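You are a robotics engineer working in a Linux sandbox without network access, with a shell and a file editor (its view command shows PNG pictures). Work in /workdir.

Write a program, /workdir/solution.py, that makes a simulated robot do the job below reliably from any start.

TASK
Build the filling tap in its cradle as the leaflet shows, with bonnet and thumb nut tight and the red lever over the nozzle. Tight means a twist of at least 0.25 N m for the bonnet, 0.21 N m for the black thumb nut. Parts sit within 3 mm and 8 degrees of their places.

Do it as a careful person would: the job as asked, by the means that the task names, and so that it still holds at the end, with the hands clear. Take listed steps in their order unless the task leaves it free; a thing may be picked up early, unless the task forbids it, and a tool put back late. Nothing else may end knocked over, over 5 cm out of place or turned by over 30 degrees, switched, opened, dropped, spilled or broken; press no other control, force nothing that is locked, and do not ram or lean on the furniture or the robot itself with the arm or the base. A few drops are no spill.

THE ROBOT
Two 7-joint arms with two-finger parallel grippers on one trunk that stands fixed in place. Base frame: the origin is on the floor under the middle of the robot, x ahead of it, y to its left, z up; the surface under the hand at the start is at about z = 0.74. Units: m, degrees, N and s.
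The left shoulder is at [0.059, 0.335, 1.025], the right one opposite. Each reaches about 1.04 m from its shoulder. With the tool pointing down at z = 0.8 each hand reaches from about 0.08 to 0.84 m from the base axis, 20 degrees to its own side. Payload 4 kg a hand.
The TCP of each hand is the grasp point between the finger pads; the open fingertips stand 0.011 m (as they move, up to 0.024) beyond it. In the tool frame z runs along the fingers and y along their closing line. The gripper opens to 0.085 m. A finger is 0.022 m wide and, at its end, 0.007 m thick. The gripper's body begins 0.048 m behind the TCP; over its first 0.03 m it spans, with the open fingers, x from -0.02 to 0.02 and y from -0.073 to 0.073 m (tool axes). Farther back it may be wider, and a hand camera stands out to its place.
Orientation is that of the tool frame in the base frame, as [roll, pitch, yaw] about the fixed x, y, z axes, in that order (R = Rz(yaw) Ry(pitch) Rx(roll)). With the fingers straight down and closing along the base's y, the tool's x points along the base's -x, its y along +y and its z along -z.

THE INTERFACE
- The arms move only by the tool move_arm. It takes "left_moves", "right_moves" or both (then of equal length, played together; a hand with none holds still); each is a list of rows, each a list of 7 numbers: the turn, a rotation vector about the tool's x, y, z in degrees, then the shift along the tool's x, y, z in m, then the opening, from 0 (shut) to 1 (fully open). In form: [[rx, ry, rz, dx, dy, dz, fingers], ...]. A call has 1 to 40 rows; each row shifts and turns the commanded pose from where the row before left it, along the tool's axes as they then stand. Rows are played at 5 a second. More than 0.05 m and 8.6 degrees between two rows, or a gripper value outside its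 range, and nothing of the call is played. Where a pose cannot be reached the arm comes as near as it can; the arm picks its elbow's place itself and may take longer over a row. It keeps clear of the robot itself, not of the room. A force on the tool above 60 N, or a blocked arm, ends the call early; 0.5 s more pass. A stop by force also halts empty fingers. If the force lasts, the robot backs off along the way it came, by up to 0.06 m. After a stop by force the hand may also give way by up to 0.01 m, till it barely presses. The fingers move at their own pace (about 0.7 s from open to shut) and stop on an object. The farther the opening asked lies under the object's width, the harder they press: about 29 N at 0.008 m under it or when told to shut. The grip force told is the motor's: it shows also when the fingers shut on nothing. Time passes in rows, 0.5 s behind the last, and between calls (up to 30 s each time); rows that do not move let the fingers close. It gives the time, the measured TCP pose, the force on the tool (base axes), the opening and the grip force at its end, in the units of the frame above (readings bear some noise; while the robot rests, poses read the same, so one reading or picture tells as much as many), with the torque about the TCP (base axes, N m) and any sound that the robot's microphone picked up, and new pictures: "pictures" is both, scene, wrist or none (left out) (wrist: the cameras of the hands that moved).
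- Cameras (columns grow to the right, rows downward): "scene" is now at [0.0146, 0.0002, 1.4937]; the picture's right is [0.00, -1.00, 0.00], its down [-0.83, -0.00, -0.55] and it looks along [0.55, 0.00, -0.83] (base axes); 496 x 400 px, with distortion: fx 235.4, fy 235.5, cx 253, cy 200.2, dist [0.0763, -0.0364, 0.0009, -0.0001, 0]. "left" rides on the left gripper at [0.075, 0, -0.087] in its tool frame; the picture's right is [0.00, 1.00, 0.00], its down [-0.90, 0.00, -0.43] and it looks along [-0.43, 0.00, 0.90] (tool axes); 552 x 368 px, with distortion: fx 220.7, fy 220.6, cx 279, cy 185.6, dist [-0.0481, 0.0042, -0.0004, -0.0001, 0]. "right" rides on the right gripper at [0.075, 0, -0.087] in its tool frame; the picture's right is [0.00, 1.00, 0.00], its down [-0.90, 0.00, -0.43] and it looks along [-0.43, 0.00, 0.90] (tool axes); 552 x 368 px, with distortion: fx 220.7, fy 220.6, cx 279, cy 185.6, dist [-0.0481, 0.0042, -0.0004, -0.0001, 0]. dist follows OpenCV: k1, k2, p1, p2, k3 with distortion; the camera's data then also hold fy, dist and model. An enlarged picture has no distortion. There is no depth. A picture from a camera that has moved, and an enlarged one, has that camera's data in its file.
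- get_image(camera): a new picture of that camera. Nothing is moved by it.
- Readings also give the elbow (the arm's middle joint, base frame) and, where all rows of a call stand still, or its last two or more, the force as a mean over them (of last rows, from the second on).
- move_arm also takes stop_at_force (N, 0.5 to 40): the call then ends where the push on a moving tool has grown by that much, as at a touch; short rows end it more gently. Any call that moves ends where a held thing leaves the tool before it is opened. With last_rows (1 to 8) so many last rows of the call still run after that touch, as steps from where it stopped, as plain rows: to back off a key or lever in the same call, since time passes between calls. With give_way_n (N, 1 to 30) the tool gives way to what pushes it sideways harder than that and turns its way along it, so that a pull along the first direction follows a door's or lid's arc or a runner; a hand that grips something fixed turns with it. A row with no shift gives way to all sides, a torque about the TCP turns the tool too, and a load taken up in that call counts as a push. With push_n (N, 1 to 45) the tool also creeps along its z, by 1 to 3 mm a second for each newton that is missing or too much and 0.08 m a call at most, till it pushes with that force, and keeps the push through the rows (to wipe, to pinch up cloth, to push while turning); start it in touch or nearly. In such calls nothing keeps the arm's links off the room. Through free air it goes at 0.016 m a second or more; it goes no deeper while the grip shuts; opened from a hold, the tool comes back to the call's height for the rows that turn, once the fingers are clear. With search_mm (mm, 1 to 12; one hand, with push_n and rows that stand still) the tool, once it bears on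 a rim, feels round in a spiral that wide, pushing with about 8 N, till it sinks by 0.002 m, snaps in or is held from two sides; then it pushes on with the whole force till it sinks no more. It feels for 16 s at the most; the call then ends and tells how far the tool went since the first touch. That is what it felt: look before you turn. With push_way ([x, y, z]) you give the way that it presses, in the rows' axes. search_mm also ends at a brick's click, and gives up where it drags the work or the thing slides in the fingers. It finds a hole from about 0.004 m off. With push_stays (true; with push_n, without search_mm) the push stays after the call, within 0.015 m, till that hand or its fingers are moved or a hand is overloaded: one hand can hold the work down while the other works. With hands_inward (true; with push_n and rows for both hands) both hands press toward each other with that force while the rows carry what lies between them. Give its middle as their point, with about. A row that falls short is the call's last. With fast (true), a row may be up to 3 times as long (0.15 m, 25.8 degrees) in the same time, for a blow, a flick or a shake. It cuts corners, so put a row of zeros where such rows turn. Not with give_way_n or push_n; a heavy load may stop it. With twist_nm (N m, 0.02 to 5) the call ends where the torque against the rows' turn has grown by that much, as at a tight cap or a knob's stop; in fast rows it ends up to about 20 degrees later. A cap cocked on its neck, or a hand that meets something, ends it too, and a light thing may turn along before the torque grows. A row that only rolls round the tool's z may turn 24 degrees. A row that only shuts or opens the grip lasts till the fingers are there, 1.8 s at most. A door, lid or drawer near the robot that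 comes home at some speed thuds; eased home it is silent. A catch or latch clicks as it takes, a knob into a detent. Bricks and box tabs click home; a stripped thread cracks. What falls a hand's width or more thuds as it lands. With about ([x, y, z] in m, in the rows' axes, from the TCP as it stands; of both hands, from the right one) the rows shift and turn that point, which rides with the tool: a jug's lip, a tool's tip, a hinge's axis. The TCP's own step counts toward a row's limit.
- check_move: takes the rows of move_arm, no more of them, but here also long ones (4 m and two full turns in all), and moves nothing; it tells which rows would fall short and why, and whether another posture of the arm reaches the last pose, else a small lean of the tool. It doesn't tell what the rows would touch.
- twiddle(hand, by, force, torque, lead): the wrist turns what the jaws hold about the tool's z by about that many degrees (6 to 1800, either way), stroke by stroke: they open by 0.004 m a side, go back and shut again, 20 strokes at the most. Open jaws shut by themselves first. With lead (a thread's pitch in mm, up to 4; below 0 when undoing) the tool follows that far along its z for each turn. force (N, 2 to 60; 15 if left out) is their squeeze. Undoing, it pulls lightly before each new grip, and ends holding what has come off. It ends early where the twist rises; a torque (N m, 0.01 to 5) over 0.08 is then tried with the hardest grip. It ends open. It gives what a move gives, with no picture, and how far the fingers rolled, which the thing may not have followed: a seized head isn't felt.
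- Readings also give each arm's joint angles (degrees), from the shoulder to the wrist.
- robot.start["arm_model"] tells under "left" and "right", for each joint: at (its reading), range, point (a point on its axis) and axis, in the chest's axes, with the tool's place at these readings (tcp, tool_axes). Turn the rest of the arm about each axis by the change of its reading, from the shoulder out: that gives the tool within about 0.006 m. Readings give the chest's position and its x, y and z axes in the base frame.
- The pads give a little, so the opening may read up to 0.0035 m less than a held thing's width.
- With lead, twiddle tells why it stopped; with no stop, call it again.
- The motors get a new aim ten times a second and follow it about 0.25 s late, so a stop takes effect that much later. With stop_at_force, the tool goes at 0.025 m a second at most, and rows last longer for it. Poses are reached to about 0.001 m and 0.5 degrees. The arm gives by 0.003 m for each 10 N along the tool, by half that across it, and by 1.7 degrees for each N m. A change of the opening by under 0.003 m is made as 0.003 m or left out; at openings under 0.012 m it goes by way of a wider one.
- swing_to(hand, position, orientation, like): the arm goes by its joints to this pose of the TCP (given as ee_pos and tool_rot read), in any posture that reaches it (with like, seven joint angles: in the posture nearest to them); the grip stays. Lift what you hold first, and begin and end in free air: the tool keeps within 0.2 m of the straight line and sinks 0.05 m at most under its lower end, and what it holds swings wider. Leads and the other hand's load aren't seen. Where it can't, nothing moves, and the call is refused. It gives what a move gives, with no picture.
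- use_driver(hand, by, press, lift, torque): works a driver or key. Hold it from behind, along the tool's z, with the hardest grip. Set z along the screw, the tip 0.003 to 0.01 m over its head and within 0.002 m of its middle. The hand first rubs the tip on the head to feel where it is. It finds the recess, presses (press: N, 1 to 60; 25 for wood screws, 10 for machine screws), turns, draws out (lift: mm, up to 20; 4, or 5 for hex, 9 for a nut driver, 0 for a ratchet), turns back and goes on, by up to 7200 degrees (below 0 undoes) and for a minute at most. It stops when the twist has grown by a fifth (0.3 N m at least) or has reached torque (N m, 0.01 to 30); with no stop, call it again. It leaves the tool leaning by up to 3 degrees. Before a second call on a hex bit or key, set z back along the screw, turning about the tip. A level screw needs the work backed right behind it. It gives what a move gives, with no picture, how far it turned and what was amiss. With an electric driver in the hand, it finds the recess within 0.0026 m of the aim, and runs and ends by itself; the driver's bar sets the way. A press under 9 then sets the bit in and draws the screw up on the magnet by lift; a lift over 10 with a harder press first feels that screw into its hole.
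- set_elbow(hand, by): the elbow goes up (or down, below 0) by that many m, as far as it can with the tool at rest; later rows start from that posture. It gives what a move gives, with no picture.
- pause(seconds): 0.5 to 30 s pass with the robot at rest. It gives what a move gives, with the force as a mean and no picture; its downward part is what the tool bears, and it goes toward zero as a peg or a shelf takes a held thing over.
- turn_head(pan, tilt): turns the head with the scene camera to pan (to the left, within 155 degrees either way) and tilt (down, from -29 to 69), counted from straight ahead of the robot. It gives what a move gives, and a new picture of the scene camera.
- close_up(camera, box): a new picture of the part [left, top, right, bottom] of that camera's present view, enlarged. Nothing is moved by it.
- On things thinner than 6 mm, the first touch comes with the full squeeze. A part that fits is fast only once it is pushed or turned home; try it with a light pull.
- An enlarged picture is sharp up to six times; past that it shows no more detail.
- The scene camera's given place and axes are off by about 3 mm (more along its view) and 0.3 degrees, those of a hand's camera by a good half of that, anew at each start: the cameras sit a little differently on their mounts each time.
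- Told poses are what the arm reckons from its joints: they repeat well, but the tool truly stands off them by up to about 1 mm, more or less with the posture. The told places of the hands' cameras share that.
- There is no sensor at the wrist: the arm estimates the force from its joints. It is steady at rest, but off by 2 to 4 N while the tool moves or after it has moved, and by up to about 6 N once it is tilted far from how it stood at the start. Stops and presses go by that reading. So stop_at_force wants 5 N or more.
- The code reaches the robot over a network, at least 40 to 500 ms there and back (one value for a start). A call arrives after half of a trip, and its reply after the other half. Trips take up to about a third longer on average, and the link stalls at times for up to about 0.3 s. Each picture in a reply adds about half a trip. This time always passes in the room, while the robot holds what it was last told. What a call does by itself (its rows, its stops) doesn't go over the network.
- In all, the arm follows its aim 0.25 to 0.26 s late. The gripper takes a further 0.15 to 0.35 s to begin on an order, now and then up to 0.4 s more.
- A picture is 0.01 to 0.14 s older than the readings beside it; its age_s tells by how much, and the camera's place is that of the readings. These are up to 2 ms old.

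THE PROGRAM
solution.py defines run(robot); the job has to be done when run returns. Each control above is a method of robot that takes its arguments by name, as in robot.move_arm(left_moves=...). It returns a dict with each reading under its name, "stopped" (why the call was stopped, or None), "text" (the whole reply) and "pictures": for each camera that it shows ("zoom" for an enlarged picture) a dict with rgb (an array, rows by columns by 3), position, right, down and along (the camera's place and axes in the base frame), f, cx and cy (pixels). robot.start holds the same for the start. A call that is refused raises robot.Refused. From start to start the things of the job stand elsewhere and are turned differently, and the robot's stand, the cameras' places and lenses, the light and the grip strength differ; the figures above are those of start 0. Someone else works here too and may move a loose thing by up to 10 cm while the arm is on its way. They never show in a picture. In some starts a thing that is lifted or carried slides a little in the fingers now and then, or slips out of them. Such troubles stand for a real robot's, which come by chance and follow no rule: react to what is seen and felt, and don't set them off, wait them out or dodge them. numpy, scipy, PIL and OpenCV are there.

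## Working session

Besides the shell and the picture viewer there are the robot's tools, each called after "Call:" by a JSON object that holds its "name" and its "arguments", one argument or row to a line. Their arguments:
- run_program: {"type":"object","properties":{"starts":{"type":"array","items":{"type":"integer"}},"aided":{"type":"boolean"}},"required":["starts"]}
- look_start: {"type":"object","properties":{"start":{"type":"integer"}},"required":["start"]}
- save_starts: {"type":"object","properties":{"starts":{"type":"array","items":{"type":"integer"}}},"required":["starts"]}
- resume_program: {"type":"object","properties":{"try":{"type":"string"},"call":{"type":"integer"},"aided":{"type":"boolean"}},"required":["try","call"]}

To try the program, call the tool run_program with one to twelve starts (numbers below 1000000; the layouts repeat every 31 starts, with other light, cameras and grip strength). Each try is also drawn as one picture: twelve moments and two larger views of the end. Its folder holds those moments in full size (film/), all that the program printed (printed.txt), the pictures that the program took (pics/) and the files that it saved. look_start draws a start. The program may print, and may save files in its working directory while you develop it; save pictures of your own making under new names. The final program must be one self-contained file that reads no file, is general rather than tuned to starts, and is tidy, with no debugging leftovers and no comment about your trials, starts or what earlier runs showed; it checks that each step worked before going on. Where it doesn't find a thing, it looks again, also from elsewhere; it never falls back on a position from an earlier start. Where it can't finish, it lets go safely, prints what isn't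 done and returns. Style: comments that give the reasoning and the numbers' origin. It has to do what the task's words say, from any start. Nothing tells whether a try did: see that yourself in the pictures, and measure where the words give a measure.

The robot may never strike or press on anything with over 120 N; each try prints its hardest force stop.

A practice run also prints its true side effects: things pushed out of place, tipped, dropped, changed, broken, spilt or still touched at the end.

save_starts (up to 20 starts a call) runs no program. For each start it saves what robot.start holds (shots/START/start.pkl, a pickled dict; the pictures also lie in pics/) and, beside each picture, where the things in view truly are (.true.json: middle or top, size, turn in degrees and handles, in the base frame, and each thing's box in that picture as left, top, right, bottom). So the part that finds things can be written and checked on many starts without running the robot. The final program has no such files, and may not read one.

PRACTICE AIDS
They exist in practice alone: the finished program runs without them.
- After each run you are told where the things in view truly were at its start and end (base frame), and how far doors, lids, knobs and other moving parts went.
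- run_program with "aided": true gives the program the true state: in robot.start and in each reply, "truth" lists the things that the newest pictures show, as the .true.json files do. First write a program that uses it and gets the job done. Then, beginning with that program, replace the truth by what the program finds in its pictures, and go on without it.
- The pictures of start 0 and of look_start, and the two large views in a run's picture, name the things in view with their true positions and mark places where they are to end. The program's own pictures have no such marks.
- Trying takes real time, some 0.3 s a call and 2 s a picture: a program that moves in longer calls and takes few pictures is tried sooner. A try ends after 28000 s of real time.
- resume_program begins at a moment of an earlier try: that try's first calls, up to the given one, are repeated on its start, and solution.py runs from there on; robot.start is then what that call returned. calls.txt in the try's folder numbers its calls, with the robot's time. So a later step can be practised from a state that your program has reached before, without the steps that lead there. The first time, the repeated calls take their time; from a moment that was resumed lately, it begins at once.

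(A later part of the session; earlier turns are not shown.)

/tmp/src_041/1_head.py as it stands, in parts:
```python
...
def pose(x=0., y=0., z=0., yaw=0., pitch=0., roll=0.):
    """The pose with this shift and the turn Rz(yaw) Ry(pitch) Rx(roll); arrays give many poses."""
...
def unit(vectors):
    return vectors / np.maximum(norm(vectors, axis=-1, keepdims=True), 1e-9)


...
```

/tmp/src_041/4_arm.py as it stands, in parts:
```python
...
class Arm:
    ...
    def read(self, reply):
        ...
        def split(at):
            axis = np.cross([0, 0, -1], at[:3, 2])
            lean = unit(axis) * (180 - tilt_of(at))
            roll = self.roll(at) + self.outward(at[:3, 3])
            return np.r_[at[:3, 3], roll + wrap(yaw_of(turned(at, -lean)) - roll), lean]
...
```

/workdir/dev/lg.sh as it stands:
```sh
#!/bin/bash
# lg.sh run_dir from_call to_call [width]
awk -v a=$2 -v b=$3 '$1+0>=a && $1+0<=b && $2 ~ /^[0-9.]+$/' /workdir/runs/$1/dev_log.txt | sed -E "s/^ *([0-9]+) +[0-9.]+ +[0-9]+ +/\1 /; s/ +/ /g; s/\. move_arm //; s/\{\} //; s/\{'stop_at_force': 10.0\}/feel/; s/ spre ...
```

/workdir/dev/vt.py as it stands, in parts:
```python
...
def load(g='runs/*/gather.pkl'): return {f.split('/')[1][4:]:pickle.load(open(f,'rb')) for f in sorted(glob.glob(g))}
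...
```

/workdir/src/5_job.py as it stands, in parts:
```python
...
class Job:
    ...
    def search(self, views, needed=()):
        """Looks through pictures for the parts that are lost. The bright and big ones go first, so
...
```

```bash
cd /workdir; cat dev/offplan.py | head -60; cat > /tmp/elb.py <<'E'
import sys,re,glob,pickle,os,numpy as np
exec(open('/workdir/src/1_head.py').read())
rows=[]
for r in sorted(glob.glob('/workdir/runs/04[012]_start*')+glob.glob('/workdir/runs/03[569]_start*')):
    if not os.path.exists(r+'/states.pkl'): continue
    s=pickle.load(open(r+'/states.pkl','rb')); st=[v for v in s.values() if v['casting'] is not None]
    if not st: continue
    C=st[0]['casting']
    for line in open(r+'/dev_log.txt'):
        g=re.search(r'\. move_arm (l) .* J \[([^\]]*)\]',line)
        if not g: continue
        j=np.array([float(v) for v in g.group(2).split()])
        m=-1
        R1=pose(yaw=m*j[0])@pose(pitch=j[1]); sh=np.array([59,335,1025.])
        el=sh+420.8*R1[:3,2]
        R2=R1@pose(yaw=m*j[2])@pose(pitch=j[3]); wr=el+314.4*R2[:3,2]
        R3=R2@pose(yaw=-m*j[4])@pose(pitch=j[5]); z=R3[:3,2]
        t=re.search(r'tcp \[([^\]]*)\]',line); tcp=(C@[*map(float,t.group(1).split()),1])[:3]
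        err=norm(wr+309.5*z-tcp)
        line_=wr-sh;L=norm(line_);u=line_/L;d=(420.8**2-314.4**2+L*L)/2/L;rad=np.sqrt(max(420.8**2-d*d,0))
        def E(v): return sh+d*u+rad*unit(v-(v@u)*u)
        wall=lambda p:(inv(C)@[*p,1])[0]+620
        rows.append((wall(el),wall(E(np.array([0,0,1.]))),wall(E(-z)),err,r.split('/')[-1],line.split()[0],180-np.degrees(np.arccos(z[2])),j))
rows.sort(key=lambda r:r[0]); seen=set()
print('median fk err',np.median([r[3] for r in rows]))
for r in rows:
    k=(r[4],int(r[5])//12)
    if k in seen: continue
    seen.add(k); print('real %.0f top %.0f plane %.0f err %.0f %s %s lean %.0f'%r[:7],r[7])
    if len(seen)>24: break
E
python3 /tmp/elb.py
```

```text
# offline: for random resting places of a part, how many make_room steps until it can go to the tap
exec(open('/workdir/dev/vt.py').read());exec(open('/workdir/src/5_job.py').read())
from multiprocessing import Pool
class R: pass
def job(run,idx):
    r=R();r.start=pickle.load(open('/workdir/shots/12/start.pkl','rb'));j=Job(r)
    S=pickle.load(open('/workdir/runs/%s/states.pkl'%run,'rb'))
    s=[v[2] for k,v in S.items() if k!='mounts' and v[0]=='fit_part' and sum(p[1] for p in v[2]['parts'])==idx][0]
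    j.site,j.casting=s['site'],s['casting']
    for p,(w,b,f) in zip(j.parts,s['parts']): p.where,p.built,p.stance=w,b,[p.upright,*p.fallen][f]
    j.use=lambda arm:arm;j.recover=lambda:None
    return j
class Done(Exception): pass
def trial(a):
    run,idx,st,seed=a;j=job(run,idx);p=j.parts[idx];rng=np.random.default_rng(seed);p.stance=[p.upright,*p.fallen][st]
    for _ in range(999):
        x,y=rng.uniform(*XR),rng.uniform(*YR);yaw=rng.uniform(-180,180) if p is not j.lever or seed%2 else rng.normal(0,10)
        w=j.site@pose(x,y,0,yaw)@p.stance.rest;fl=min(j.floor(w[None,:3,3],p)[0],0);w=raised(w,fl)
        if union(j.solids(but=p)+[placed(RESTS,j.site)])(p.points(w)).min()>1: break
    p.where=w;steps=[]
    def set_aside(part,pf):
        place=pf(part);up=place.stance is part.upright;arm,take,part.where=j.plan_carry(part,part.where,place);held=inv(take)@part.where
        _,(_,down)=j.plan([(raised(place.frame@place.goals@inv(held),place.rise),[]),(place.frame@place.goals@inv(held),place.solids)],part.stance.width+5,[arm])
        part.where,part.stance=raised(down@held,-part.stance.drop*up),place.stance;steps.append(('U' if up else 'S')+('' if part is p else '*'))
    j.set_aside=set_aside
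    class A:
        pose=np.eye(4)
        def __getattr__(s,n): return lambda *a,**k:None
    def drag(part):
        plan=j.plan;j.plan=lambda *a,**k:(A(),plan(*a,**k)[1]);j.go_over=lambda *a:None;lose=part.lose;part.lose=lambda:None
        try: Job.drag(j,part)
        finally: j.plan=plan
        steps.append('D%s'%(inv(j.site)@part.where)[:2,3].round().astype(int))
    j.drag=drag
    t0=time.time()
    for _ in range(7):
        try:
            if p.stance is p.upright:
                with suppress(Blocked): j.plan_carry(p,p.where,j.place_in_tap(p));return (round(x),round(y),round(yaw)),steps,True,time.time()-t0
            j.make_room(p)
        except Blocked: steps.append('X');break
    return (round(x),round(y),round(yaw)),steps,False,time.time()-t0
XR,YR=(-150,180),(-90,90)
if len(sys.argv)>4: XR,YR=(-450,400),(-300,140)
if __name__=='__main__':
    run=sys.argv[1];N=int(sys.argv[3])
    for spec in sys.argv[2].split(','):
        idx,st=map(int,spec.split(':'))
        with Pool(2) as P: res=P.map(trial,[(run,idx,st,s) for s in range(N)],1)
        print(make_parts()[idx].name,st,'ok %d/%d'%(sum(r[2] for r in res),N),'mean steps %.1f'%np.mean([len(r[1]) for r in res]),'t %.0f'%np.mean([r[3] for r in res]))
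        for r in res:
            if not r[2] or len(r[1])>3: print('   ',r[0],*r[1],r[2])Traceback (most recent call last):
  File "/tmp/elb.py", line 6, in <module>
    s=pickle.load(open(r+'/states.pkl','rb')); st=[v for v in s.values() if v['casting'] is not None]
                                                                            ~^^^^^^^^^^^
TypeError: tuple indices must be integers or slices, not str
```

```bash
cd /workdir; sed -i "s/st=\[v for v in s.values() if v\['casting'\] is not None\]/st=[v[2] for k,v in s.items() if k!='mounts' and v[2]['casting'] is not None]/" /tmp/elb.py; python3 /tmp/elb.py
```

```text
median fk err 194.53311218059648
real 50 top 241 plane -83 err 585 039_start43 153 lean 55 [ -89.   28. -100.  108.   28.   79.  -34.]
real 52 top 21 plane 52 err 899 042_start74 79 lean 50 [-38.  50. -62. 105.  11.  34.  72.]
real 65 top -53 plane 96 err 1012 039_start43 136 lean 88 [-27.  75. -65. 124. -35. -41. -85.]
real 96 top 63 plane 79 err 595 042_start79 77 lean 21 [-50.  52. -40.  91. -18.  63. 118.]
real 168 top 66 plane 145 err 907 041_start111 127 lean 42 [-26.  81. -58.  56. -18.  63. 105.]
real 172 top 70 plane 201 err 785 039_start43 263 lean 81 [-13.  54. -54.  70.  42.  76.  32.]
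real 180 top 180 plane 70 err 7 041_start111 83 lean 35 [-30.  54.   0.  89. -34.  61. -36.]
real 180 top 180 plane 70 err 7 041_start111 84 lean 35 [-30.  54.   0.  89. -34.  61. -36.]
real 181 top 146 plane 206 err 474 041_start111 96 lean 34 [-42.  37. -29.  88.  20.  60.  98.]
real 191 top 124 plane 49 err 344 039_start43 71 lean 19 [-10.  52. -18. 115. -87.  29. -21.]
real 191 top 124 plane 49 err 344 039_start43 72 lean 19 [-10.  52. -18. 115. -87.  29. -22.]
real 195 top 129 plane 236 err 700 042_start81 478 lean 50 [-22.  42. -39.  75.  26.  72. -19.]
real 195 top 128 plane 235 err 711 042_start81 531 lean 51 [-22.  42. -40.  75.  27.  72. -20.]
real 196 top 212 plane 68 err 85 039_start49 83 lean 43 [-27.  54.   5.  89. -38.  64. -33.]
real 196 top 216 plane 68 err 93 039_start49 84 lean 43 [-27.  54.   6.  89. -38.  64. -33.]
real 200 top 200 plane 200 err 62 042_start77 27 lean 0 [-12.   0.   7. 110.   0.  70.   4.]
real 200 top 200 plane 200 err 10 042_start77 123 lean 0 [-19.   0.   0. 110.   0.  70.   4.]
real 200 top 200 plane 200 err 52 042_start77 193 lean 0 [-23.   0.  -4. 110.   0.  70.   4.]
real 201 top 199 plane 201 err 142 042_start77 68 lean 1 [ -4.  -1.  15. 110.   0.  70.   4.]
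real 210 top 216 plane 111 err 25 041_start94 83 lean 38 [-32.  59.   2.  75. -33.  70. -40.]
real 210 top 216 plane 111 err 25 041_start94 84 lean 38 [-32.  59.   2.  75. -33.  70. -40.]
real 213 top 152 plane 260 err 609 042_start81 420 lean 41 [-19.  40. -32.  74.  22.  72. -16.]
real 213 top 244 plane 187 err 546 042_start74 513 lean 11 [ 59.  -6.  73. 112.   6.  70.  -3.]
real 214 top 241 plane 192 err 532 042_start74 462 lean 11 [ 56.  -6.  69. 112.   6.  70.  -4.]
real 215 top 240 plane 193 err 530 042_start74 419 lean 11 [ 55.  -6.  69. 112.   6.  70.  -3.]/tmp/elb.py:23: RuntimeWarning: invalid value encountered in arccos
  rows.append((wall(el),wall(E(np.array([0,0,1.]))),wall(E(-z)),err,r.split('/')[-1],line.split()[0],180-np.degrees(np.arccos(z[2])),j))
```

```bash
cd /workdir; sed -i "s/R2=R1@pose(yaw=m\*j\[2\])/R2=R1@pose(yaw=-m*j[2])/" /tmp/elb.py; python3 /tmp/elb.py 2>/dev/null; grep -l "upper arm\|forearm\|something outside" runs/*/dev_log.txt runs/*/printed.txt
```

```text
median fk err 8.501894556467008
real 50 top 242 plane 242 err 23 039_start43 153 lean 0 [ -89.   28. -100.  108.   28.   79.  -34.]
real 52 top 248 plane 75 err 20 042_start74 79 lean 38 [-38.  50. -62. 105.  11.  34.  72.]
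real 65 top 331 plane 179 err 10 039_start43 136 lean 45 [-27.  75. -65. 124. -35. -41. -85.]
real 96 top 214 plane 40 err 15 042_start79 77 lean 49 [-50.  52. -40.  91. -18.  63. 118.]
real 168 top 308 plane 149 err 16 041_start111 127 lean 73 [-26.  81. -58.  56. -18.  63. 105.]
real 172 top 307 plane 305 err 14 039_start43 263 lean 1 [-13.  54. -54.  70.  42.  76.  32.]
real 180 top 180 plane 70 err 7 041_start111 83 lean 35 [-30.  54.   0.  89. -34.  61. -36.]
real 180 top 180 plane 70 err 7 041_start111 84 lean 35 [-30.  54.   0.  89. -34.  61. -36.]
real 181 top 253 plane 254 err 10 041_start111 96 lean 0 [-42.  37. -29.  88.  20.  60.  98.]
real 191 top 264 plane 57 err 7 039_start43 71 lean 45 [-10.  52. -18. 115. -87.  29. -21.]
real 191 top 264 plane 57 err 7 039_start43 72 lean 45 [-10.  52. -18. 115. -87.  29. -22.]
real 195 top 294 plane 293 err 123 042_start81 478 lean 0 [-22.  42. -39.  75.  26.  72. -19.]
real 195 top 296 plane 297 err 120 042_start81 531 lean 0 [-22.  42. -40.  75.  27.  72. -20.]
real 196 top 181 plane 69 err 4 039_start49 83 lean 36 [-27.  54.   5.  89. -38.  64. -33.]
real 196 top 178 plane 69 err 10 039_start49 84 lean 35 [-27.  54.   6.  89. -38.  64. -33.]
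real 200 top 200 plane 200 err 10 042_start77 27 lean 0 [-12.   0.   7. 110.   0.  70.   4.]
real 200 top 200 plane 200 err 10 042_start77 123 lean 0 [-19.   0.   0. 110.   0.  70.   4.]
real 200 top 200 plane 200 err 11 042_start77 193 lean 0 [-23.   0.  -4. 110.   0.  70.   4.]
real 201 top 203 plane 201 err 12 042_start77 68 lean 1 [ -4.  -1.  15. 110.   0.  70.   4.]
real 210 top 205 plane 112 err 12 041_start94 83 lean 35 [-32.  59.   2.  75. -33.  70. -40.]
real 210 top 205 plane 112 err 12 041_start94 84 lean 35 [-32.  59.   2.  75. -33.  70. -40.]
real 213 top 292 plane 296 err 125 042_start81 420 lean 1 [-19.  40. -32.  74.  22.  72. -16.]
real 213 top 254 plane 254 err 19 042_start74 513 lean 0 [ 59.  -6.  73. 112.   6.  70.  -3.]
real 214 top 255 plane 255 err 15 042_start74 462 lean 0 [ 56.  -6.  69. 112.   6.  70.  -4.]
real 215 top 255 plane 256 err 20 042_start74 419 lean 0 [ 55.  -6.  69. 112.   6.  70.  -3.]
runs/042_start74/dev_log.txt
runs/005_start9/printed.txt
runs/042_start74/printed.txt
```

```bash
cd /workdir; grep -n "DROP\|TROUBLE fit_part\|TRUE.*gasket" runs/042_start74/dev_log.txt | cut -c1-170 | head -30; echo; grep -n "DROP\|TROUBLE fit_part\|TRUE.*lever" runs/042_start76/dev_log.txt | cut -c1-170| tail -24 | head -12; echo; grep -n "DROP\|TROUBLE fit_part\|TRUE.*packing" runs/042_start77/dev_log.txt | cut -c1-170| head -22; echo;  grep -n "DROP\|TROUBLE fit_part\|TRUE.*bonnet" runs/042_start78/dev_log.txt | cut -c1-170| head -22;  echo;  grep -n "DROP\|TROUBLE fit_part\|TRUE.*collar" runs/042_start79/dev_log.txt | cut -c1-170| tail -32
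```

```text
104:  61  151.1   307   DROP blue seat ring [-134.03  -81.9   139.3    -0.14   -0.2    -0.  ]
107:  63  153.8   310  TROUBLE fit_part it slipped out of the fingers
145:  79  201.0   380  TROUBLE fit_part the left arm stopped in row 34 (left hand): the arm was blocked (upper arm on something outside); the commanded pose is now the me
266: 135  318.7   590      TRUE bonnet gasket [-189.5   75.    10. ] yaw 0.0 tilt 0 z [ 8. 12.] cast -90.0
274: 140  333.9   608   DROP red gasket [-125.15   50.17  126.25   79.86    0.2    -0.1 ]
277: 142  337.0   612  TROUBLE fit_part it slipped out of the fingers
291: 150  345.5   629      TRUE bonnet gasket [-137.5   52.     6. ] yaw -11.0 tilt 9 z [ 0. 13.] cast -90.0
297: 153  356.6   640  TROUBLE fit_part the fingers met something on their way down
311: 161  367.1   662      TRUE bonnet gasket [-137.5   52.     6. ] yaw -11.0 tilt 9 z [ 0. 13.] cast -90.0
317: 164  378.1   674  TROUBLE fit_part the fingers met something on their way down
331: 172  388.7   692      TRUE bonnet gasket [-137.5   52.     6. ] yaw -11.0 tilt 9 z [ 0. 13.] cast -90.0
337: 175  399.6   704  TROUBLE fit_part the fingers met something on their way down
388: 232  486.6   797      TRUE bonnet gasket [-137.5   52.     6. ] yaw -11.0 tilt 9 z [ 0. 13.] cast -90.0
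395: 236  498.5   814  TROUBLE fit_part the fingers met something on their way down
437: 288  576.3   888  TROUBLE fit_part it is not to be seen
478: 339  655.1   969  TROUBLE fit_part it is not to be seen
519: 390  734.0  1049  TROUBLE fit_part it is not to be seen
560: 441  815.5  1128  TROUBLE fit_part it is not to be seen
601: 492  898.4  1206  TROUBLE fit_part it is not to be seen
642: 543  981.4  1286  TROUBLE fit_part it is not to be seen
683: 594 1063.4  1365  TROUBLE fit_part it is not to be seen

1123: 484 1119.2  2053        TRUE red lever [ 90.5 -24.    4. ] yaw 39.0 tilt 0 z [0. 8.] cast -90.0
1138: 484 1119.2  2074  TROUBLE fit_part no hand can get at it
1155: 494 1152.8  2105      TRUE lever washer [225.5 -29.    1. ] yaw -14.0 tilt 0 z [0. 3.] cast -90.0
1156: 494 1152.8  2105      TRUE red lever [ 90.5 -24.    4. ] yaw 39.0 tilt 0 z [0. 8.] cast -90.0
1176: 499 1161.4  2116        TRUE lever washer [225.5 -29.    1. ] yaw -14.0 tilt 0 z [0. 3.] cast -90.0
1177: 499 1161.4  2116        TRUE red lever [ 90.5 -24.    4. ] yaw 39.0 tilt 0 z [0. 8.] cast -90.0
1192: 499 1161.4  2137  TROUBLE fit_part no hand can get at it
1209: 509 1193.6  2169      TRUE lever washer [225.5 -29.    1. ] yaw -14.0 tilt 0 z [0. 3.] cast -90.0
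1210: 509 1193.6  2169      TRUE red lever [ 90.5 -24.    4. ] yaw 39.0 tilt 0 z [0. 8.] cast -90.0
1230: 514 1202.3  2180        TRUE lever washer [225.5 -29.    1. ] yaw -14.0 tilt 0 z [0. 3.] cast -90.0
1231: 514 1202.3  2180        TRUE red lever [ 90.5 -24.    4. ] yaw 39.0 tilt 0 z [0. 8.] cast -90.0
1290: 537 1314.1  2430      TRUE lever washer [225.5 -30.    1. ] yaw -14.0 tilt 0 z [0. 3.] cast -90.0

109:  62  150.3   301   DROP blue seat ring [-142.44  -65.86  138.87   -0.07    0.2     0.8 ]
112:  64  153.0   304  TROUBLE fit_part it slipped out of the fingers
183:  94  203.0   391      TRUE stem packing [-112.5  -43.     5. ] yaw 171.0 tilt 0 z [ 0. 10.] cast -90.0
191:  99  216.1   406   DROP ball stem [-213.81  -91.84  145.58  129.96   -2.7     0.3 ]
194: 101  218.6   415  TROUBLE fit_part it slipped out of the fingers
213: 110  244.6   463        TRUE stem packing [-112.5  -43.     5. ] yaw 171.0 tilt 0 z [ 0. 10.] cast -90.0
227: 116  263.4   490        TRUE stem packing [-112.5  -43.     5. ] yaw 171.0 tilt 0 z [ 0. 10.] cast -90.0
252: 128  288.1   551      TRUE stem packing [-112.5  -43.     5. ] yaw 171.0 tilt 0 z [ 0. 10.] cast -90.0
269: 134  303.9   570       TRUE stem packing [-112.5  -43.     5. ] yaw 171.0 tilt 0 z [ 0. 10.] cast -90.0
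287: 144  320.4   604      TRUE stem packing [-112.5  -43.     5. ] yaw 171.0 tilt 0 z [ 0. 10.] cast -90.0
307: 156  348.3   641   DROP red gasket [-168.27   66.24  125.39   93.36   -0.3     0.  ]
310: 158  350.8   643  TROUBLE fit_part it slipped out of the fingers
503: 279  668.4  1559      TRUE stem packing [-109.75  -44.21    5.  ] yaw 172.0 tilt 0 z [ 0. 10.] cast -91.0
511: 284  681.8  1575   DROP yellow packing [-68.84 -26.02 123.1   87.06   0.     0.  ]
514: 286  684.7  1578  TROUBLE fit_part it slipped out of the fingers
528: 294  698.3  1599      TRUE stem packing [-66.05 -26.44   5.  ] yaw -168.0 tilt 0 z [ 0. 10.] cast -91.0
548: 299  713.6  1621        TRUE stem packing [-66.05 -26.44   5.  ] yaw -168.0 tilt 0 z [ 0. 10.] cast -91.0
562: 299  713.6  1656  TROUBLE fit_part no hand can get at it
573: 304  750.5  1690      TRUE stem packing [-66.05 -26.44   5.  ] yaw -168.0 tilt 0 z [ 0. 10.] cast -91.0
593: 309  766.0  1715        TRUE stem packing [-66.05 -26.44   5.  ] yaw -168.0 tilt 0 z [ 0. 10.] cast -91.0
607: 309  766.0  1748  TROUBLE fit_part no hand can get at it
618: 314  802.2  1779      TRUE stem packing [-66.05 -26.44   5.  ] yaw -168.0 tilt 0 z [ 0. 10.] cast -91.0

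198:  98  206.2   411      TRUE bonnet gasket [-189.5   75.    10. ] yaw 0.0 tilt 0 z [ 8. 12.] cast -90.0
212: 104  221.1   437       TRUE bonnet gasket [-11.5 -23.  127. ] yaw -32.0 tilt 0 z [125. 130.] cast -90.0
230: 114  235.5   473      TRUE bonnet gasket [ 0.5  1.  53. ] yaw -31.0 tilt 11 z [44. 63.] cast -90.0
248: 125  258.2   526      TRUE bonnet gasket [ 0.5  1.  49. ] yaw -31.0 tilt 1 z [47. 51.] cast -90.0
260: 131  269.6   542      TRUE bonnet gasket [ 0.5  1.  49. ] yaw -31.0 tilt 1 z [47. 51.] cast -90.0
262: 131  269.6   542      TRUE bonnet [135.5 101.   12. ] yaw 124.0 tilt 0 z [ 0. 25.] cast -90.0
269: 135  283.1   552  TROUBLE fit_part the fingers closed to 0 mm, not to 44 mm
283: 143  293.5   569      TRUE bonnet gasket [ 0.5  1.  49. ] yaw -31.0 tilt 1 z [47. 51.] cast -90.0
285: 143  293.5   569      TRUE bonnet [86.5 67.  12. ] yaw 125.0 tilt 0 z [ 0. 25.] cast -90.0
293: 148  308.3   586   DROP bonnet [ 24.71  18.59 116.2  104.19  -0.14  -0.04]
296: 150  311.4   591  TROUBLE fit_part it slipped out of the fingers
379: 209  447.5   816  TROUBLE fit_part it is not where it was seen before
460: 266  584.9  1029  TROUBLE fit_part it is not where it was seen before
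542: 324  726.1  1218  TROUBLE fit_part it is not where it was seen before
624: 382  863.5  1394  TROUBLE fit_part it is not where it was seen before
706: 440 1005.3  1572  TROUBLE fit_part it is not where it was seen before
770: 490 1129.6  1761  TROUBLE fit_part it is not to be seen
834: 540 1259.6  1946  TROUBLE fit_part it is not to be seen
898: 590 1389.5  2122  TROUBLE fit_part it is not to be seen
962: 640 1515.1  2284  TROUBLE fit_part it is not to be seen
1026: 690 1639.2  2465  TROUBLE fit_part it is not to be seen

59:  40  108.7   196   DROP blue seat ring [-123.57  -52.64  139.4     0.24    0.1     0.1 ]
62:  42  111.4   199  TROUBLE fit_part it slipped out of the fingers
321: 157  369.3   656   DROP ball stem [-68.09 -89.83 145.4  -17.06   0.    -0.2 ]
324: 159  372.2   660  TROUBLE fit_part it slipped out of the fingers
555: 236  614.2  1106  TROUBLE fit_part no hand can get at it
630: 268  681.0  1213   DROP red gasket [-82.95  32.99 126.25  73.14  -0.1   -0.1 ]
633: 270  683.8  1217  TROUBLE fit_part it slipped out of the fingers
719: 317  771.3  1367   DROP bonnet [ 164.35   96.    115.6  -148.66    0.05    0.09]
722: 319  774.4  1371  TROUBLE fit_part it slipped out of the fingers
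911: 447 1075.8  2199      TRUE gland collar [149.13 -34.69   3.  ] yaw 4.0 tilt 0 z [0. 7.] cast -91.0
919: 452 1090.0  2217   DROP brown collar [ 55.44 -13.24 122.3   37.34   0.1   -0.1 ]
922: 454 1092.7  2222  TROUBLE fit_part it slipped out of the fingers
951: 466 1114.3  2251      TRUE gland collar [ 55.74 -13.32  43.  ] yaw 43.0 tilt 30 z [30. 55.] cast -91.0
959: 471 1131.1  2310  TROUBLE fit_part the fingers closed to 12 mm, not to 26 mm
988: 483 1156.8  2348      TRUE gland collar [ 54.74 -13.33  43.  ] yaw 42.0 tilt 30 z [30. 55.] cast -91.0
996: 488 1174.2  2407  TROUBLE fit_part the fingers closed to 12 mm, not to 26 mm
1051: 522 1233.5  2479  TROUBLE fit_part it is not where it was seen before
1123: 580 1331.5  2582  TROUBLE fit_part it is not where it was seen before
1184: 634 1421.2  2682      TRUE gland collar [ 55.74 -13.32  43.  ] yaw 43.0 tilt 30 z [30. 55.] cast -91.0
1192: 639 1438.8  2744  TROUBLE fit_part the fingers closed to 12 mm, not to 26 mm
1265: 697 1531.0  2838  TROUBLE fit_part it is not where it was seen before
1315: 747 1609.8  2920  TROUBLE fit_part it is not to be seen
1365: 797 1692.6  3004  TROUBLE fit_part it is not to be seen
1415: 847 1774.4  3088  TROUBLE fit_part it is not to be seen
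1465: 897 1862.7  3176  TROUBLE fit_part it is not to be seen
1515: 947 1947.1  3264  TROUBLE fit_part it is not to be seen
```

```bash
cd /workdir; dev/lg.sh 042_start74 142 165 200; ls runs/042_start74/f05*; echo; ls runs/042_start78/f0[5-7]* | head -40; dev/lg.sh 042_start78 148 170 180; ls runs/042_start78/*.png
```

```text
142 l 2 tcp [-151.05 53.98 147.33] h 80.1 lean 0.2 gap 0.0 F [0.8 1.8 0.] Mz 0.14 
142 TROUBLE fit_part it slipped out of the fingers
143 l 2 tcp [-151.05 53.98 147.33] h 80.1 lean 0.2 gap 8.1 F [0.8 1.8 0.] Mz 0.14 
143 > fit_part [red gasket]
144 l 3 tcp [-130.75 35.27 190.13] h 68.2 lean 0.4 gap 85.1 F [0.9 1. 2.6] Mz -0.04 
145 found 0s gasket [-138 53 0 0];
145 > fetch [red gasket]
145 < plan [left, [[-113.38 59.5 21.74 105. 0. 180.], [12.77 -22.35 92.24 29.76 0. 180.]], 0.15]
145 > inspect [red gasket, left, 37.57]
146 l 6 tcp [-151.55 43.88 146.33] h 32.3 lean 0.2 gap 16.3 F [1.2 -0.5 1.3] Mz 0.03 
148 l 11 tcp [-133.85 37.98 147.33] h 107.1 lean 0.2 gap 16.3 F [0.7 3.5 -2.3] Mz -0.18 
149 fit#65 red gasket 0.52 [-137.69 52.42 0. 0. 0. 0.]
149 fit#66 red gasket 0.52 [-137.69 52.42 0. 0. 0. 0.]
149 fit#67 red gasket 0.80 [-137.84 52.85 4.52 0.44 8.56 2.96]
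150 fit#68 yellow packing 0.62 [-108.78 -57.69 0. 0. 0. 0.]
150 TRUE bonnet gasket [-137.5 52. 6.] yaw -11.0 tilt 9 z [0. 13.] cast -90.0
150 < plan [left, [[-109.76 58.66 22.6 104.89 -5.04 -172.47], [12.77 -22.35 92.24 29.76 0. 180.]], 0.18]
151 l 3 tcp [-109.75 57.77 148.23] h 105.4 lean 9.1 gap 16.3 F [1.9 2. -0.5] Mz 0.09 
152 l 27 feel tcp [-109.45 58.77 26.83] h 105.3 lean 8.8 gap 16.3 F [-0.4 0.8 7.5] Mz -0.02 
153 l 2 tcp [-111.15 58.07 27.13] h 105.4 lean 8.9 gap 16.3 F [0.2 1.3 2.7] Mz -0.02 
153 TROUBLE fetch the fingers met something on their way down
153 TROUBLE fit_part the fingers met something on their way down
153 > fit_part [red gasket]
154 l 10 tcp [-110.45 58.87 149.03] h 105.4 lean 9.0 gap 16.3 F [-0.4 -0.6 -1.9] Mz -0.10 
155 l 7 tcp [-143.35 38.68 190.13] h 69.5 lean 0.3 gap 85.1 F [0.6 1.8 -0.8] Mz 0.11 
156 found 0s gasket [-138 52 0 0];
156 > fetch [red gasket]
156 < plan [left, [[-112.73 59.19 21.74 105. 0. 180.], [12.77 -22.35 92.24 29.76 0. 180.]], 0.15]
156 > inspect [red gasket, left, 37.63]
157 l 6 tcp [-150.85 43.68 146.33] h 31.9 lean 0.4 gap 16.3 F [0. 2.2 0.9] Mz -0.01 
159 l 11 tcp [-132.95 37.38 147.13] h 106.9 lean 0.1 gap 16.3 F [0.7 1.5 1.6] Mz 0.06 
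160 fit#69 red gasket 0.52 [-137.82 52.53 0. 0. 0. 0.]
160 fit#70 red gasket 0.52 [-137.81 52.54 0. 0. 0. 0.]
160 fit#71 red gasket 0.80 [-138. 52.96 4.65 0.43 8.83 2.83]
161 fit#72 yellow packing 0.62 [-108.94 -57.68 0. 0. 0. 0.]
161 TRUE bonnet gasket [-137.5 52. 6.] yaw -11.0 tilt 9 z [0. 13.] cast -90.0
161 < plan [left, [[-109.84 58.82 22.59 104.87 -4.98 -172.18], [12.77 -22.35 92.24 29.76 0. 180.]], 0.17]
162 l 3 tcp [-109.85 57.27 148.53] h 105.2 lean 9.5 gap 16.3 F [-0.3 1.7 0.4] Mz 0.10 
163 l 27 feel tcp [-107.85 59.57 26.83] h 105.1 lean 9.2 gap 16.6 F [-0.5 2. 8.8] Mz 0.04 
164 l 2 tcp [-109.35 59.37 27.43] h 105.2 lean 9.4 gap 16.3 F [0.5 1.2 4.1] Mz 0.03 
164 TROUBLE fetch the fingers met something on their way down
164 TROUBLE fit_part the fingers met something on their way down
164 > fit_part [red gasket]
165 l 10 tcp [-108.65 59.17 147.63] h 105.2 lean 9.4 gap 16.3 F [0.1 4. -0.6] Mz -0.02 
runs/042_start74/f050_0_inspect.jpg
runs/042_start74/f050_1_inspect.jpg
runs/042_start74/f051_0_inspect.jpg
runs/042_start74/f052_0_inspect.jpg
runs/042_start74/f053_0_inspect.jpg
runs/042_start74/f054_0_check_hold.jpg
runs/042_start74/f055_0_check_hold.jpg
runs/042_start74/f056_0_check_hold.jpg
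runs/042_start74/f057_0_check_hold.jpg
runs/042_start74/f058_0_bring.jpg
runs/042_start74/f059_0_bring.jpg

runs/042_start78/f050_0_bring.jpg
runs/042_start78/f051_0_bring.jpg
runs/042_start78/f052_0_look_at_tap.jpg
runs/042_start78/f052_1_look_at_tap.jpg
runs/042_start78/f053_0_look_at_tap.jpg
runs/042_start78/f053_1_look_at_tap.jpg
runs/042_start78/f054_0_inspect.jpg
runs/042_start78/f054_1_inspect.jpg
runs/042_start78/f055_0_inspect.jpg
runs/042_start78/f055_1_inspect.jpg
runs/042_start78/f056_0_inspect.jpg
runs/042_start78/f056_1_inspect.jpg
runs/042_start78/f057_0_check_hold.jpg
runs/042_start78/f058_0_check_hold.jpg
runs/042_start78/f059_0_bring.jpg
runs/042_start78/f060_0_bring.jpg
runs/042_start78/f061_0_look_at_tap.jpg
runs/042_start78/f061_1_look_at_tap.jpg
runs/042_start78/f062_0_look_at_tap.jpg
runs/042_start78/f062_1_look_at_tap.jpg
runs/042_start78/f063_0_look_at_tap.jpg
runs/042_start78/f063_1_look_at_tap.jpg
runs/042_start78/f064_0_look_at_tap.jpg
runs/042_start78/f064_1_look_at_tap.jpg
runs/042_start78/f065_0_inspect.jpg
runs/042_start78/f065_1_inspect.jpg
runs/042_start78/f066_0_inspect.jpg
runs/042_start78/f066_1_inspect.jpg
runs/042_start78/f067_0_inspect.jpg
runs/042_start78/f067_1_inspect.jpg
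runs/042_start78/f068_0_inspect.jpg
runs/042_start78/f069_0_inspect.jpg
runs/042_start78/f069_1_inspect.jpg
runs/042_start78/f070_0_inspect.jpg
runs/042_start78/f070_1_inspect.jpg
runs/042_start78/f071_0_inspect.jpg
runs/042_start78/f071_1_inspect.jpg
runs/042_start78/f072_0_inspect.jpg
runs/042_start78/f073_0_search_tap.jpg
runs/042_start78/f073_1_search_tap.jpg
148 r 6 tcp [24.85 18.29 150.23] h 134.3 lean 0.1 gap 44.1 F [1.2 -0.5 -4.2] Mz -0.02 
148 DROP bonnet [24.71 18.59 116.2 104.19 -0.14 -0.04]
149 r 2 tcp [24.75 18.59 150.03] h 134.3 lean 0.2 gap 50.4 F [0.6 -0.7 -0.8] Mz 0.03 
150 r 2 tcp [24.85 18.59 149.83] h 134.3 lean 0.2 gap 0.0 F [0.6 -0.7 -0.8] Mz 0.02 
150 TROUBLE fit_part it slipped out of the fingers
151 r 2 tcp [24.85 18.59 149.93] h 134.3 lean 0.2 gap 8.0 F [0.6 -0.7 -0.8] Mz 0.02 
151 > fit_part [bonnet]
152 r 3 tcp [32.14 5.48 190.33] h 119.3 lean 0.2 gap 84.8 F [-1.4 -0.4 -1.1] Mz -0.08 
153 found 3s bonnet None;
153 > search_tap [bonnet]
154 r 14 tcp [435.12 -271.33 279.93] h 74.9 lean 0.4 gap 84.8 F [0.3 0.4 -1.] Mz 0.14 
155 l 14 tcp [4.33 -2.89 145.83] h 8.6 lean 0.1 gap 85.3 F [0.9 -0.9 0.] Mz -0.12 
157 l 14 tcp [24.92 -15.1 146.13] h 108.6 lean 0.1 gap 85.3 F [0. 0.1 -0.4] Mz -0.21 
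158 fit#73 bonnet 0.26 [9.44 -1.29 46.56 55.89 10.59 3.61]
158 fit#74 bonnet 0.28 [7.55 -2.04 40.09 35.43 -3.35 -13.34]
158 fit#75 bonnet 0.18 [18.76 5.02 75.02 56.63 -1.85 -11.36]
158 fit#76 bonnet 0.31 [6.03 2.74 60.37 6.22 -3.43 -5.07]
158 fit#77 bonnet 0.30 [8.53 1.08 53. 43.85 -4.11 -16.42]
158 fit#78 bonnet 0.31 [6.03 2.74 60.35 6.27 -3.42 -5.04]
158 fit#79 bonnet 0.19 [19.08 1.86 76.98 -1.96 -11.6 -12.27]
158 fit#80 bonnet 0.30 [5.75 0.55 38.78 25.88 9.5 -4.7]
158 fit#81 bonnet 0.25 [9.25 1.95 43.13 23.74 6.64 3.79]
158 fit#82 bonnet 0.17 [18.52 4.97 75.1 41.85 -4.12 -10.38]
158 fit#83 bonnet 0.13 [20.48 -1.02 91.62 -5.28 -2.38 8.64]
158 fit#84 bonnet 0.35 [4.83 0.25 52.14 1.54 -5.46 -10.33]
158 fit#85 bonnet 0.22 [4.69 12.42 77.31 18.7 -6.61 -7.54]
158 fit#86 bonnet 0.22 [1.1 13.34 75. 2.99 0.35 -2.15]
158 fit#87 bonnet 0.22 [0.78 14.14 76.67 4.38 -1.78 -1.02]
158 fit#88 bonnet 0.21 [0.5 14.41 77.74 37.92 0.56 -0.98]
158 fit#89 bonnet 0.31 [0.02 8.62 57.24 53.08 12.1 -1.3]
158 fit#90 bonnet 0.25 [0.95 9.79 67. 25.56 13.62 -4.88]
158 fit#91 bonnet 0.27 [2.07 10.42 68.85 40.14 13.02 -3.62]
158 fit#92 bonnet 0.36 [0.74 5.06 53. -2.28 11.83 -9.98]
158 fit#93 bonnet 0.32 [0.68 6.52 53.19 1.47 12.41 -6.62]
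158 fit#94 bonnet 0.34 [0.93 5.98 52.83 42.27 5.03 14.87]
158 fit#95 bonnet 0.26 [3.04 12.13 67.85 41.71 8.5 8.49]
158 fit#96 bonnet 0.30 [0.41 9.6 59. 52.8 10.16 -0.74]
159 l 14 tcp [-405.28 -270.66 280.93] h 104.8 lean 0.2 gap 85.3 F [0. -1.7 0.4] Mz -0.02 
162 found 4s bonnet None;
166 found 4s bonnet None;
167 l 15 tcp [-7.01 67.32 190.53] h 63.6 lean 0.4 gap 85.3 F [0.7 0.1 0.7] Mz 0.00 
168 found 3s bonnet None;
169 l 6 tcp [-173.65 14.65 189.83] h 76.1 lean 0.3 gap 85.3 F [0.1 -2.4 -0.7] Mz -0.16 
170 found 1s bonnet None;
runs/042_start78/film.png
```

```bash
cd /workdir; cat dev/mont.py; python3 dev/mont.py 2 runs/042_start78/f073_0_search_tap.jpg runs/042_start78/f073_1_search_tap.jpg runs/042_start74/f067_0_inspect.jpg runs/042_start74/f067_1_inspect.jpg $(ls runs/042_start79/f*_inspect.jpg | tail -40 | head -2)
```

```text
import sys,glob
from PIL import Image,ImageDraw
cols=int(sys.argv[1]);fs=[]
for a in sys.argv[2:]: fs+=sorted(glob.glob(a))
ims=[Image.open(f) for f in fs]
w=max(i.width for i in ims);h=max(i.height for i in ims)
m=Image.new('RGB',(w*cols,h*((len(ims)+cols-1)//cols)))
for k,(i,f) in enumerate(zip(ims,fs)):
    m.paste(i,(w*(k%cols),h*(k//cols)));ImageDraw.Draw(m).text((w*(k%cols)+3,h*(k//cols)+3),f.split('/')[-1],fill=(255,255,0))
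m.save('/tmp/m.png');print(m.size)
(1104, 1116)
```

View /tmp/m.png

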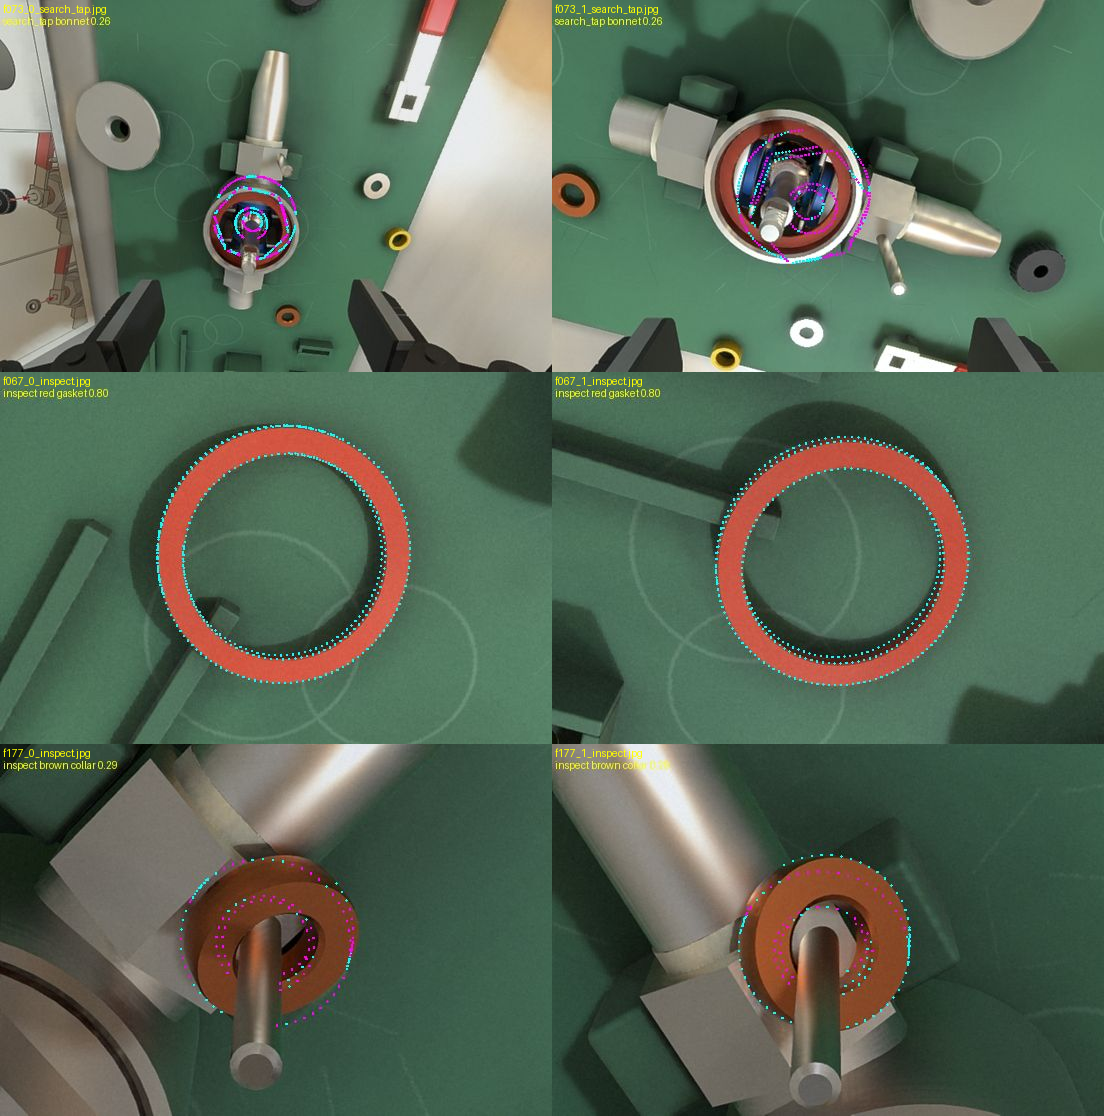

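```bash
cd /workdir
dev/lg.sh 042_start76 484 499 170 | grep -v "fit#\|TRUE" | head -50; dev/lg.sh 042_start77 294 299 170 | grep -v "fit#\|TRUE" | head -40
```

```text
484 < plan [right, [[165. -11.2 26.68 90. -10. 180.], [2.08 0.45 111.88 -178.19 -10. -180.]], 0.13]
484 < plan [left, [[145. -70. 25.13 90. 0. 180.], [0.88 0.41 110.33 1.81 0. 180.]], 0.04]
484 < plan [left, [[-115. -50. 25.13 90. 0. 180.], [0.88 0.41 110.33 1.81 0. 180.]], 0.01]
484 < plan [left, [[-135.09 -10.34 25.68 75. -3. 180.], [0.52 0.4 110.88 1.81 -3. 180.]], 0.06]
484 TROUBLE plan no hand can get at it
484 < plan [left, [[5.62 -90.36 26.15 150. -6. 180.], [0.16 0.39 111.35 1.81 -6. 180.]], 0.18]
484 < plan [left, [[-135.36 -29.38 26.15 120. 6. 180.], [0.16 0.39 111.35 -178.19 6. -180.]], 0.13]
484 TROUBLE plan no hand can get at it
484 TROUBLE fetch no hand can get at it
484 TROUBLE set_aside no hand can get at it
484 > drag [red lever]
484 TROUBLE plan no hand can get at it
484 TROUBLE drag no hand can get at it
484 TROUBLE make_room no hand can get at it
484 TROUBLE fit_part no hand can get at it
484 > fit_part [red lever]
484 > line_up [(2, 30, 4, 4), 8]
484 < plan [left, [[0.88 0.41 111.44 91.81 0. 180.]], 0.00]
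485 l 6 tcp [0.37 0.17 146.73] h 92.3 lean 0.3 gap 24.4 F [2.2 1.9 -1.5] Mz 0.08 
486 l 9 feel tcp [-0.03 -0.33 111.73] h 92.2 lean 0.2 gap 24.4 F [3.5 0.9 -1.6] Mz -0.02 
487 l 2 tcp [-0.13 -0.33 111.93] h 92.2 lean 0.3 gap 8.0 F [3.1 1.1 -1.9] Mz -0.17 
488 l 2 tcp [-0.03 -0.33 111.93] h 92.2 lean 0.2 gap 24.4 F [3.2 1.2 -1.5] Mz -0.15 
488 > fetch [red lever]
488 TROUBLE plan no hand can get at it
488 > inspect [red lever, left, 0]
489 l 4 tcp [0.17 -0.63 147.33] h 92.2 lean 0.2 gap 24.4 F [1.9 1.3 -2.6] Mz -0.14 
490 l 15 tcp [52.81 -36.49 147.33] h -18.0 lean 0.3 gap 30.4 F [3.1 2.4 -0.3] Mz -0.09 
492 l 11 tcp [59.72 -53.24 147.73] h 57.3 lean 0.1 gap 30.4 F [2.4 -0.4 -0.5] Mz 0.02 
494 TROUBLE plan no hand can get at it
494 TROUBLE fetch no hand can get at it
494 > make_room [red lever]
494 > set_aside [red lever]
494 > fetch [red lever]
494 < plan [right, [[165. -11.2 26.68 90. -10. 180.], [2.08 0.45 111.88 -178.19 -10. -180.]], 0.12]
494 < plan [left, [[145. -70. 25.13 90. 0. 180.], [0.88 0.41 110.33 1.81 0. 180.]], 0.04]
494 < plan [left, [[-115. -50. 25.13 90. 0. 180.], [0.88 0.41 110.33 1.81 0. 180.]], 0.01]
494 < plan [left, [[-135.09 -10.34 25.68 75. -3. 180.], [0.52 0.4 110.88 1.81 -3. 180.]], 0.06]
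494 TROUBLE plan no hand can get at it
494 < plan [left, [[5.62 -90.36 26.15 150. -6. 180.], [0.16 0.39 111.35 1.81 -6. 180.]], 0.18]
494 < plan [left, [[-135.36 -29.38 26.15 120. 6. 180.], [0.16 0.39 111.35 -178.19 6. -180.]], 0.12]
494 TROUBLE plan no hand can get at it
494 > inspect [red lever, left, 0]
495 l 11 tcp [53.21 -36.18 147.63] h -17.8 lean 0.2 gap 30.4 F [2.2 0.6 -1.4] Mz 0.11 
497 l 11 tcp [59.12 -52.95 147.83] h 57.0 lean 0.3 gap 30.4 F [1.1 0.3 -0.9] Mz -0.02 
499 < plan [right, [[165. -11.2 26.68 90. -10. 180.], [2.08 0.45 111.88 -178.19 -10. -180.]], 0.11]
499 < plan [left, [[145. -70. 25.13 90. 0. 180.], [0.88 0.41 110.33 1.81 0. 180.]], 0.04]
499 < plan [left, [[-115. -50. 25.13 90. 0. 180.], [0.88 0.41 110.33 1.81 0. 180.]], 0.01]
499 < plan [left, [[-135.09 -10.34 25.68 75. -3. 180.], [0.52 0.4 110.88 1.81 -3. 180.]], 0.06]
499 TROUBLE plan no hand can get at it
499 < plan [left, [[5.62 -90.36 26.15 150. -6. 180.], [0.16 0.39 111.35 1.81 -6. 180.]], 0.17]
294 TROUBLE plan no hand can get at it
294 TROUBLE fetch no hand can get at it
294 > make_room [yellow packing]
294 > set_aside [yellow packing]
294 > fetch [yellow packing]
294 < plan [right, [[265. 50. 27.04 90. 0. 180.], [-0.17 -0.07 100.34 104.78 0. -180.]], 0.03]
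294 < plan [right, [[265. 30. 27.04 90. 0. 180.], [-0.17 -0.07 100.34 104.78 0. -180.]], 0.03]
294 < plan [right, [[245. 50. 27.04 90. 0. 180.], [-0.17 -0.07 100.34 104.78 0. -180.]], 0.03]
294 < plan [right, [[205. 70. 27.04 90. 0. 180.], [-0.17 -0.07 100.34 104.78 0. -180.]], 0.03]
294 < plan [right, [[205. 70. 27.04 90. 0. 180.], [-0.17 -0.07 100.34 104.78 0. -180.]], 0.02]
294 < plan [right, [[245. 70. 27.04 90. 0. 180.], [-0.17 -0.07 100.34 104.78 0. -180.]], 0.02]
294 TROUBLE plan no hand can get at it
294 > inspect [yellow packing, right, 0]
295 r 11 tcp [-80.04 -35.14 146.53] h 43.4 lean 0.1 gap 27.6 F [-0.5 -0.8 1.8] Mz 0.20 
297 r 11 tcp [-62.13 -38.42 147.43] h 118.6 lean 0.2 gap 27.6 F [0.4 0.4 1.7] Mz 0.31 
299 < plan [right, [[265. 50. 27.04 90. 0. 180.], [-0.17 -0.07 100.34 104.78 0. -180.]], 0.06]
299 < plan [right, [[265. 30. 27.04 90. 0. 180.], [-0.17 -0.07 100.34 104.78 0. -180.]], 0.03]
299 < plan [right, [[245. 50. 27.04 90. 0. 180.], [-0.17 -0.07 100.34 104.78 0. -180.]], 0.03]
299 < plan [right, [[205. 70. 27.04 90. 0. 180.], [-0.17 -0.07 100.34 104.78 0. -180.]], 0.03]
299 < plan [right, [[205. 70. 27.04 90. 0. 180.], [-0.17 -0.07 100.34 104.78 0. -180.]], 0.03]
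299 < plan [right, [[245. 70. 27.04 90. 0. 180.], [-0.17 -0.07 100.34 104.78 0. -180.]], 0.03]
299 TROUBLE plan no hand can get at it
299 TROUBLE fetch no hand can get at it
299 TROUBLE set_aside no hand can get at it
299 > drag [yellow packing]
299 TROUBLE plan no hand can get at it
299 TROUBLE drag no hand can get at it
299 TROUBLE make_room no hand can get at it
299 TROUBLE fit_part no hand can get at it
299 > fit_part [yellow packing]
299 > fetch [yellow packing]
299 TROUBLE plan no hand can get at it
299 > inspect [yellow packing, right, 0]
```

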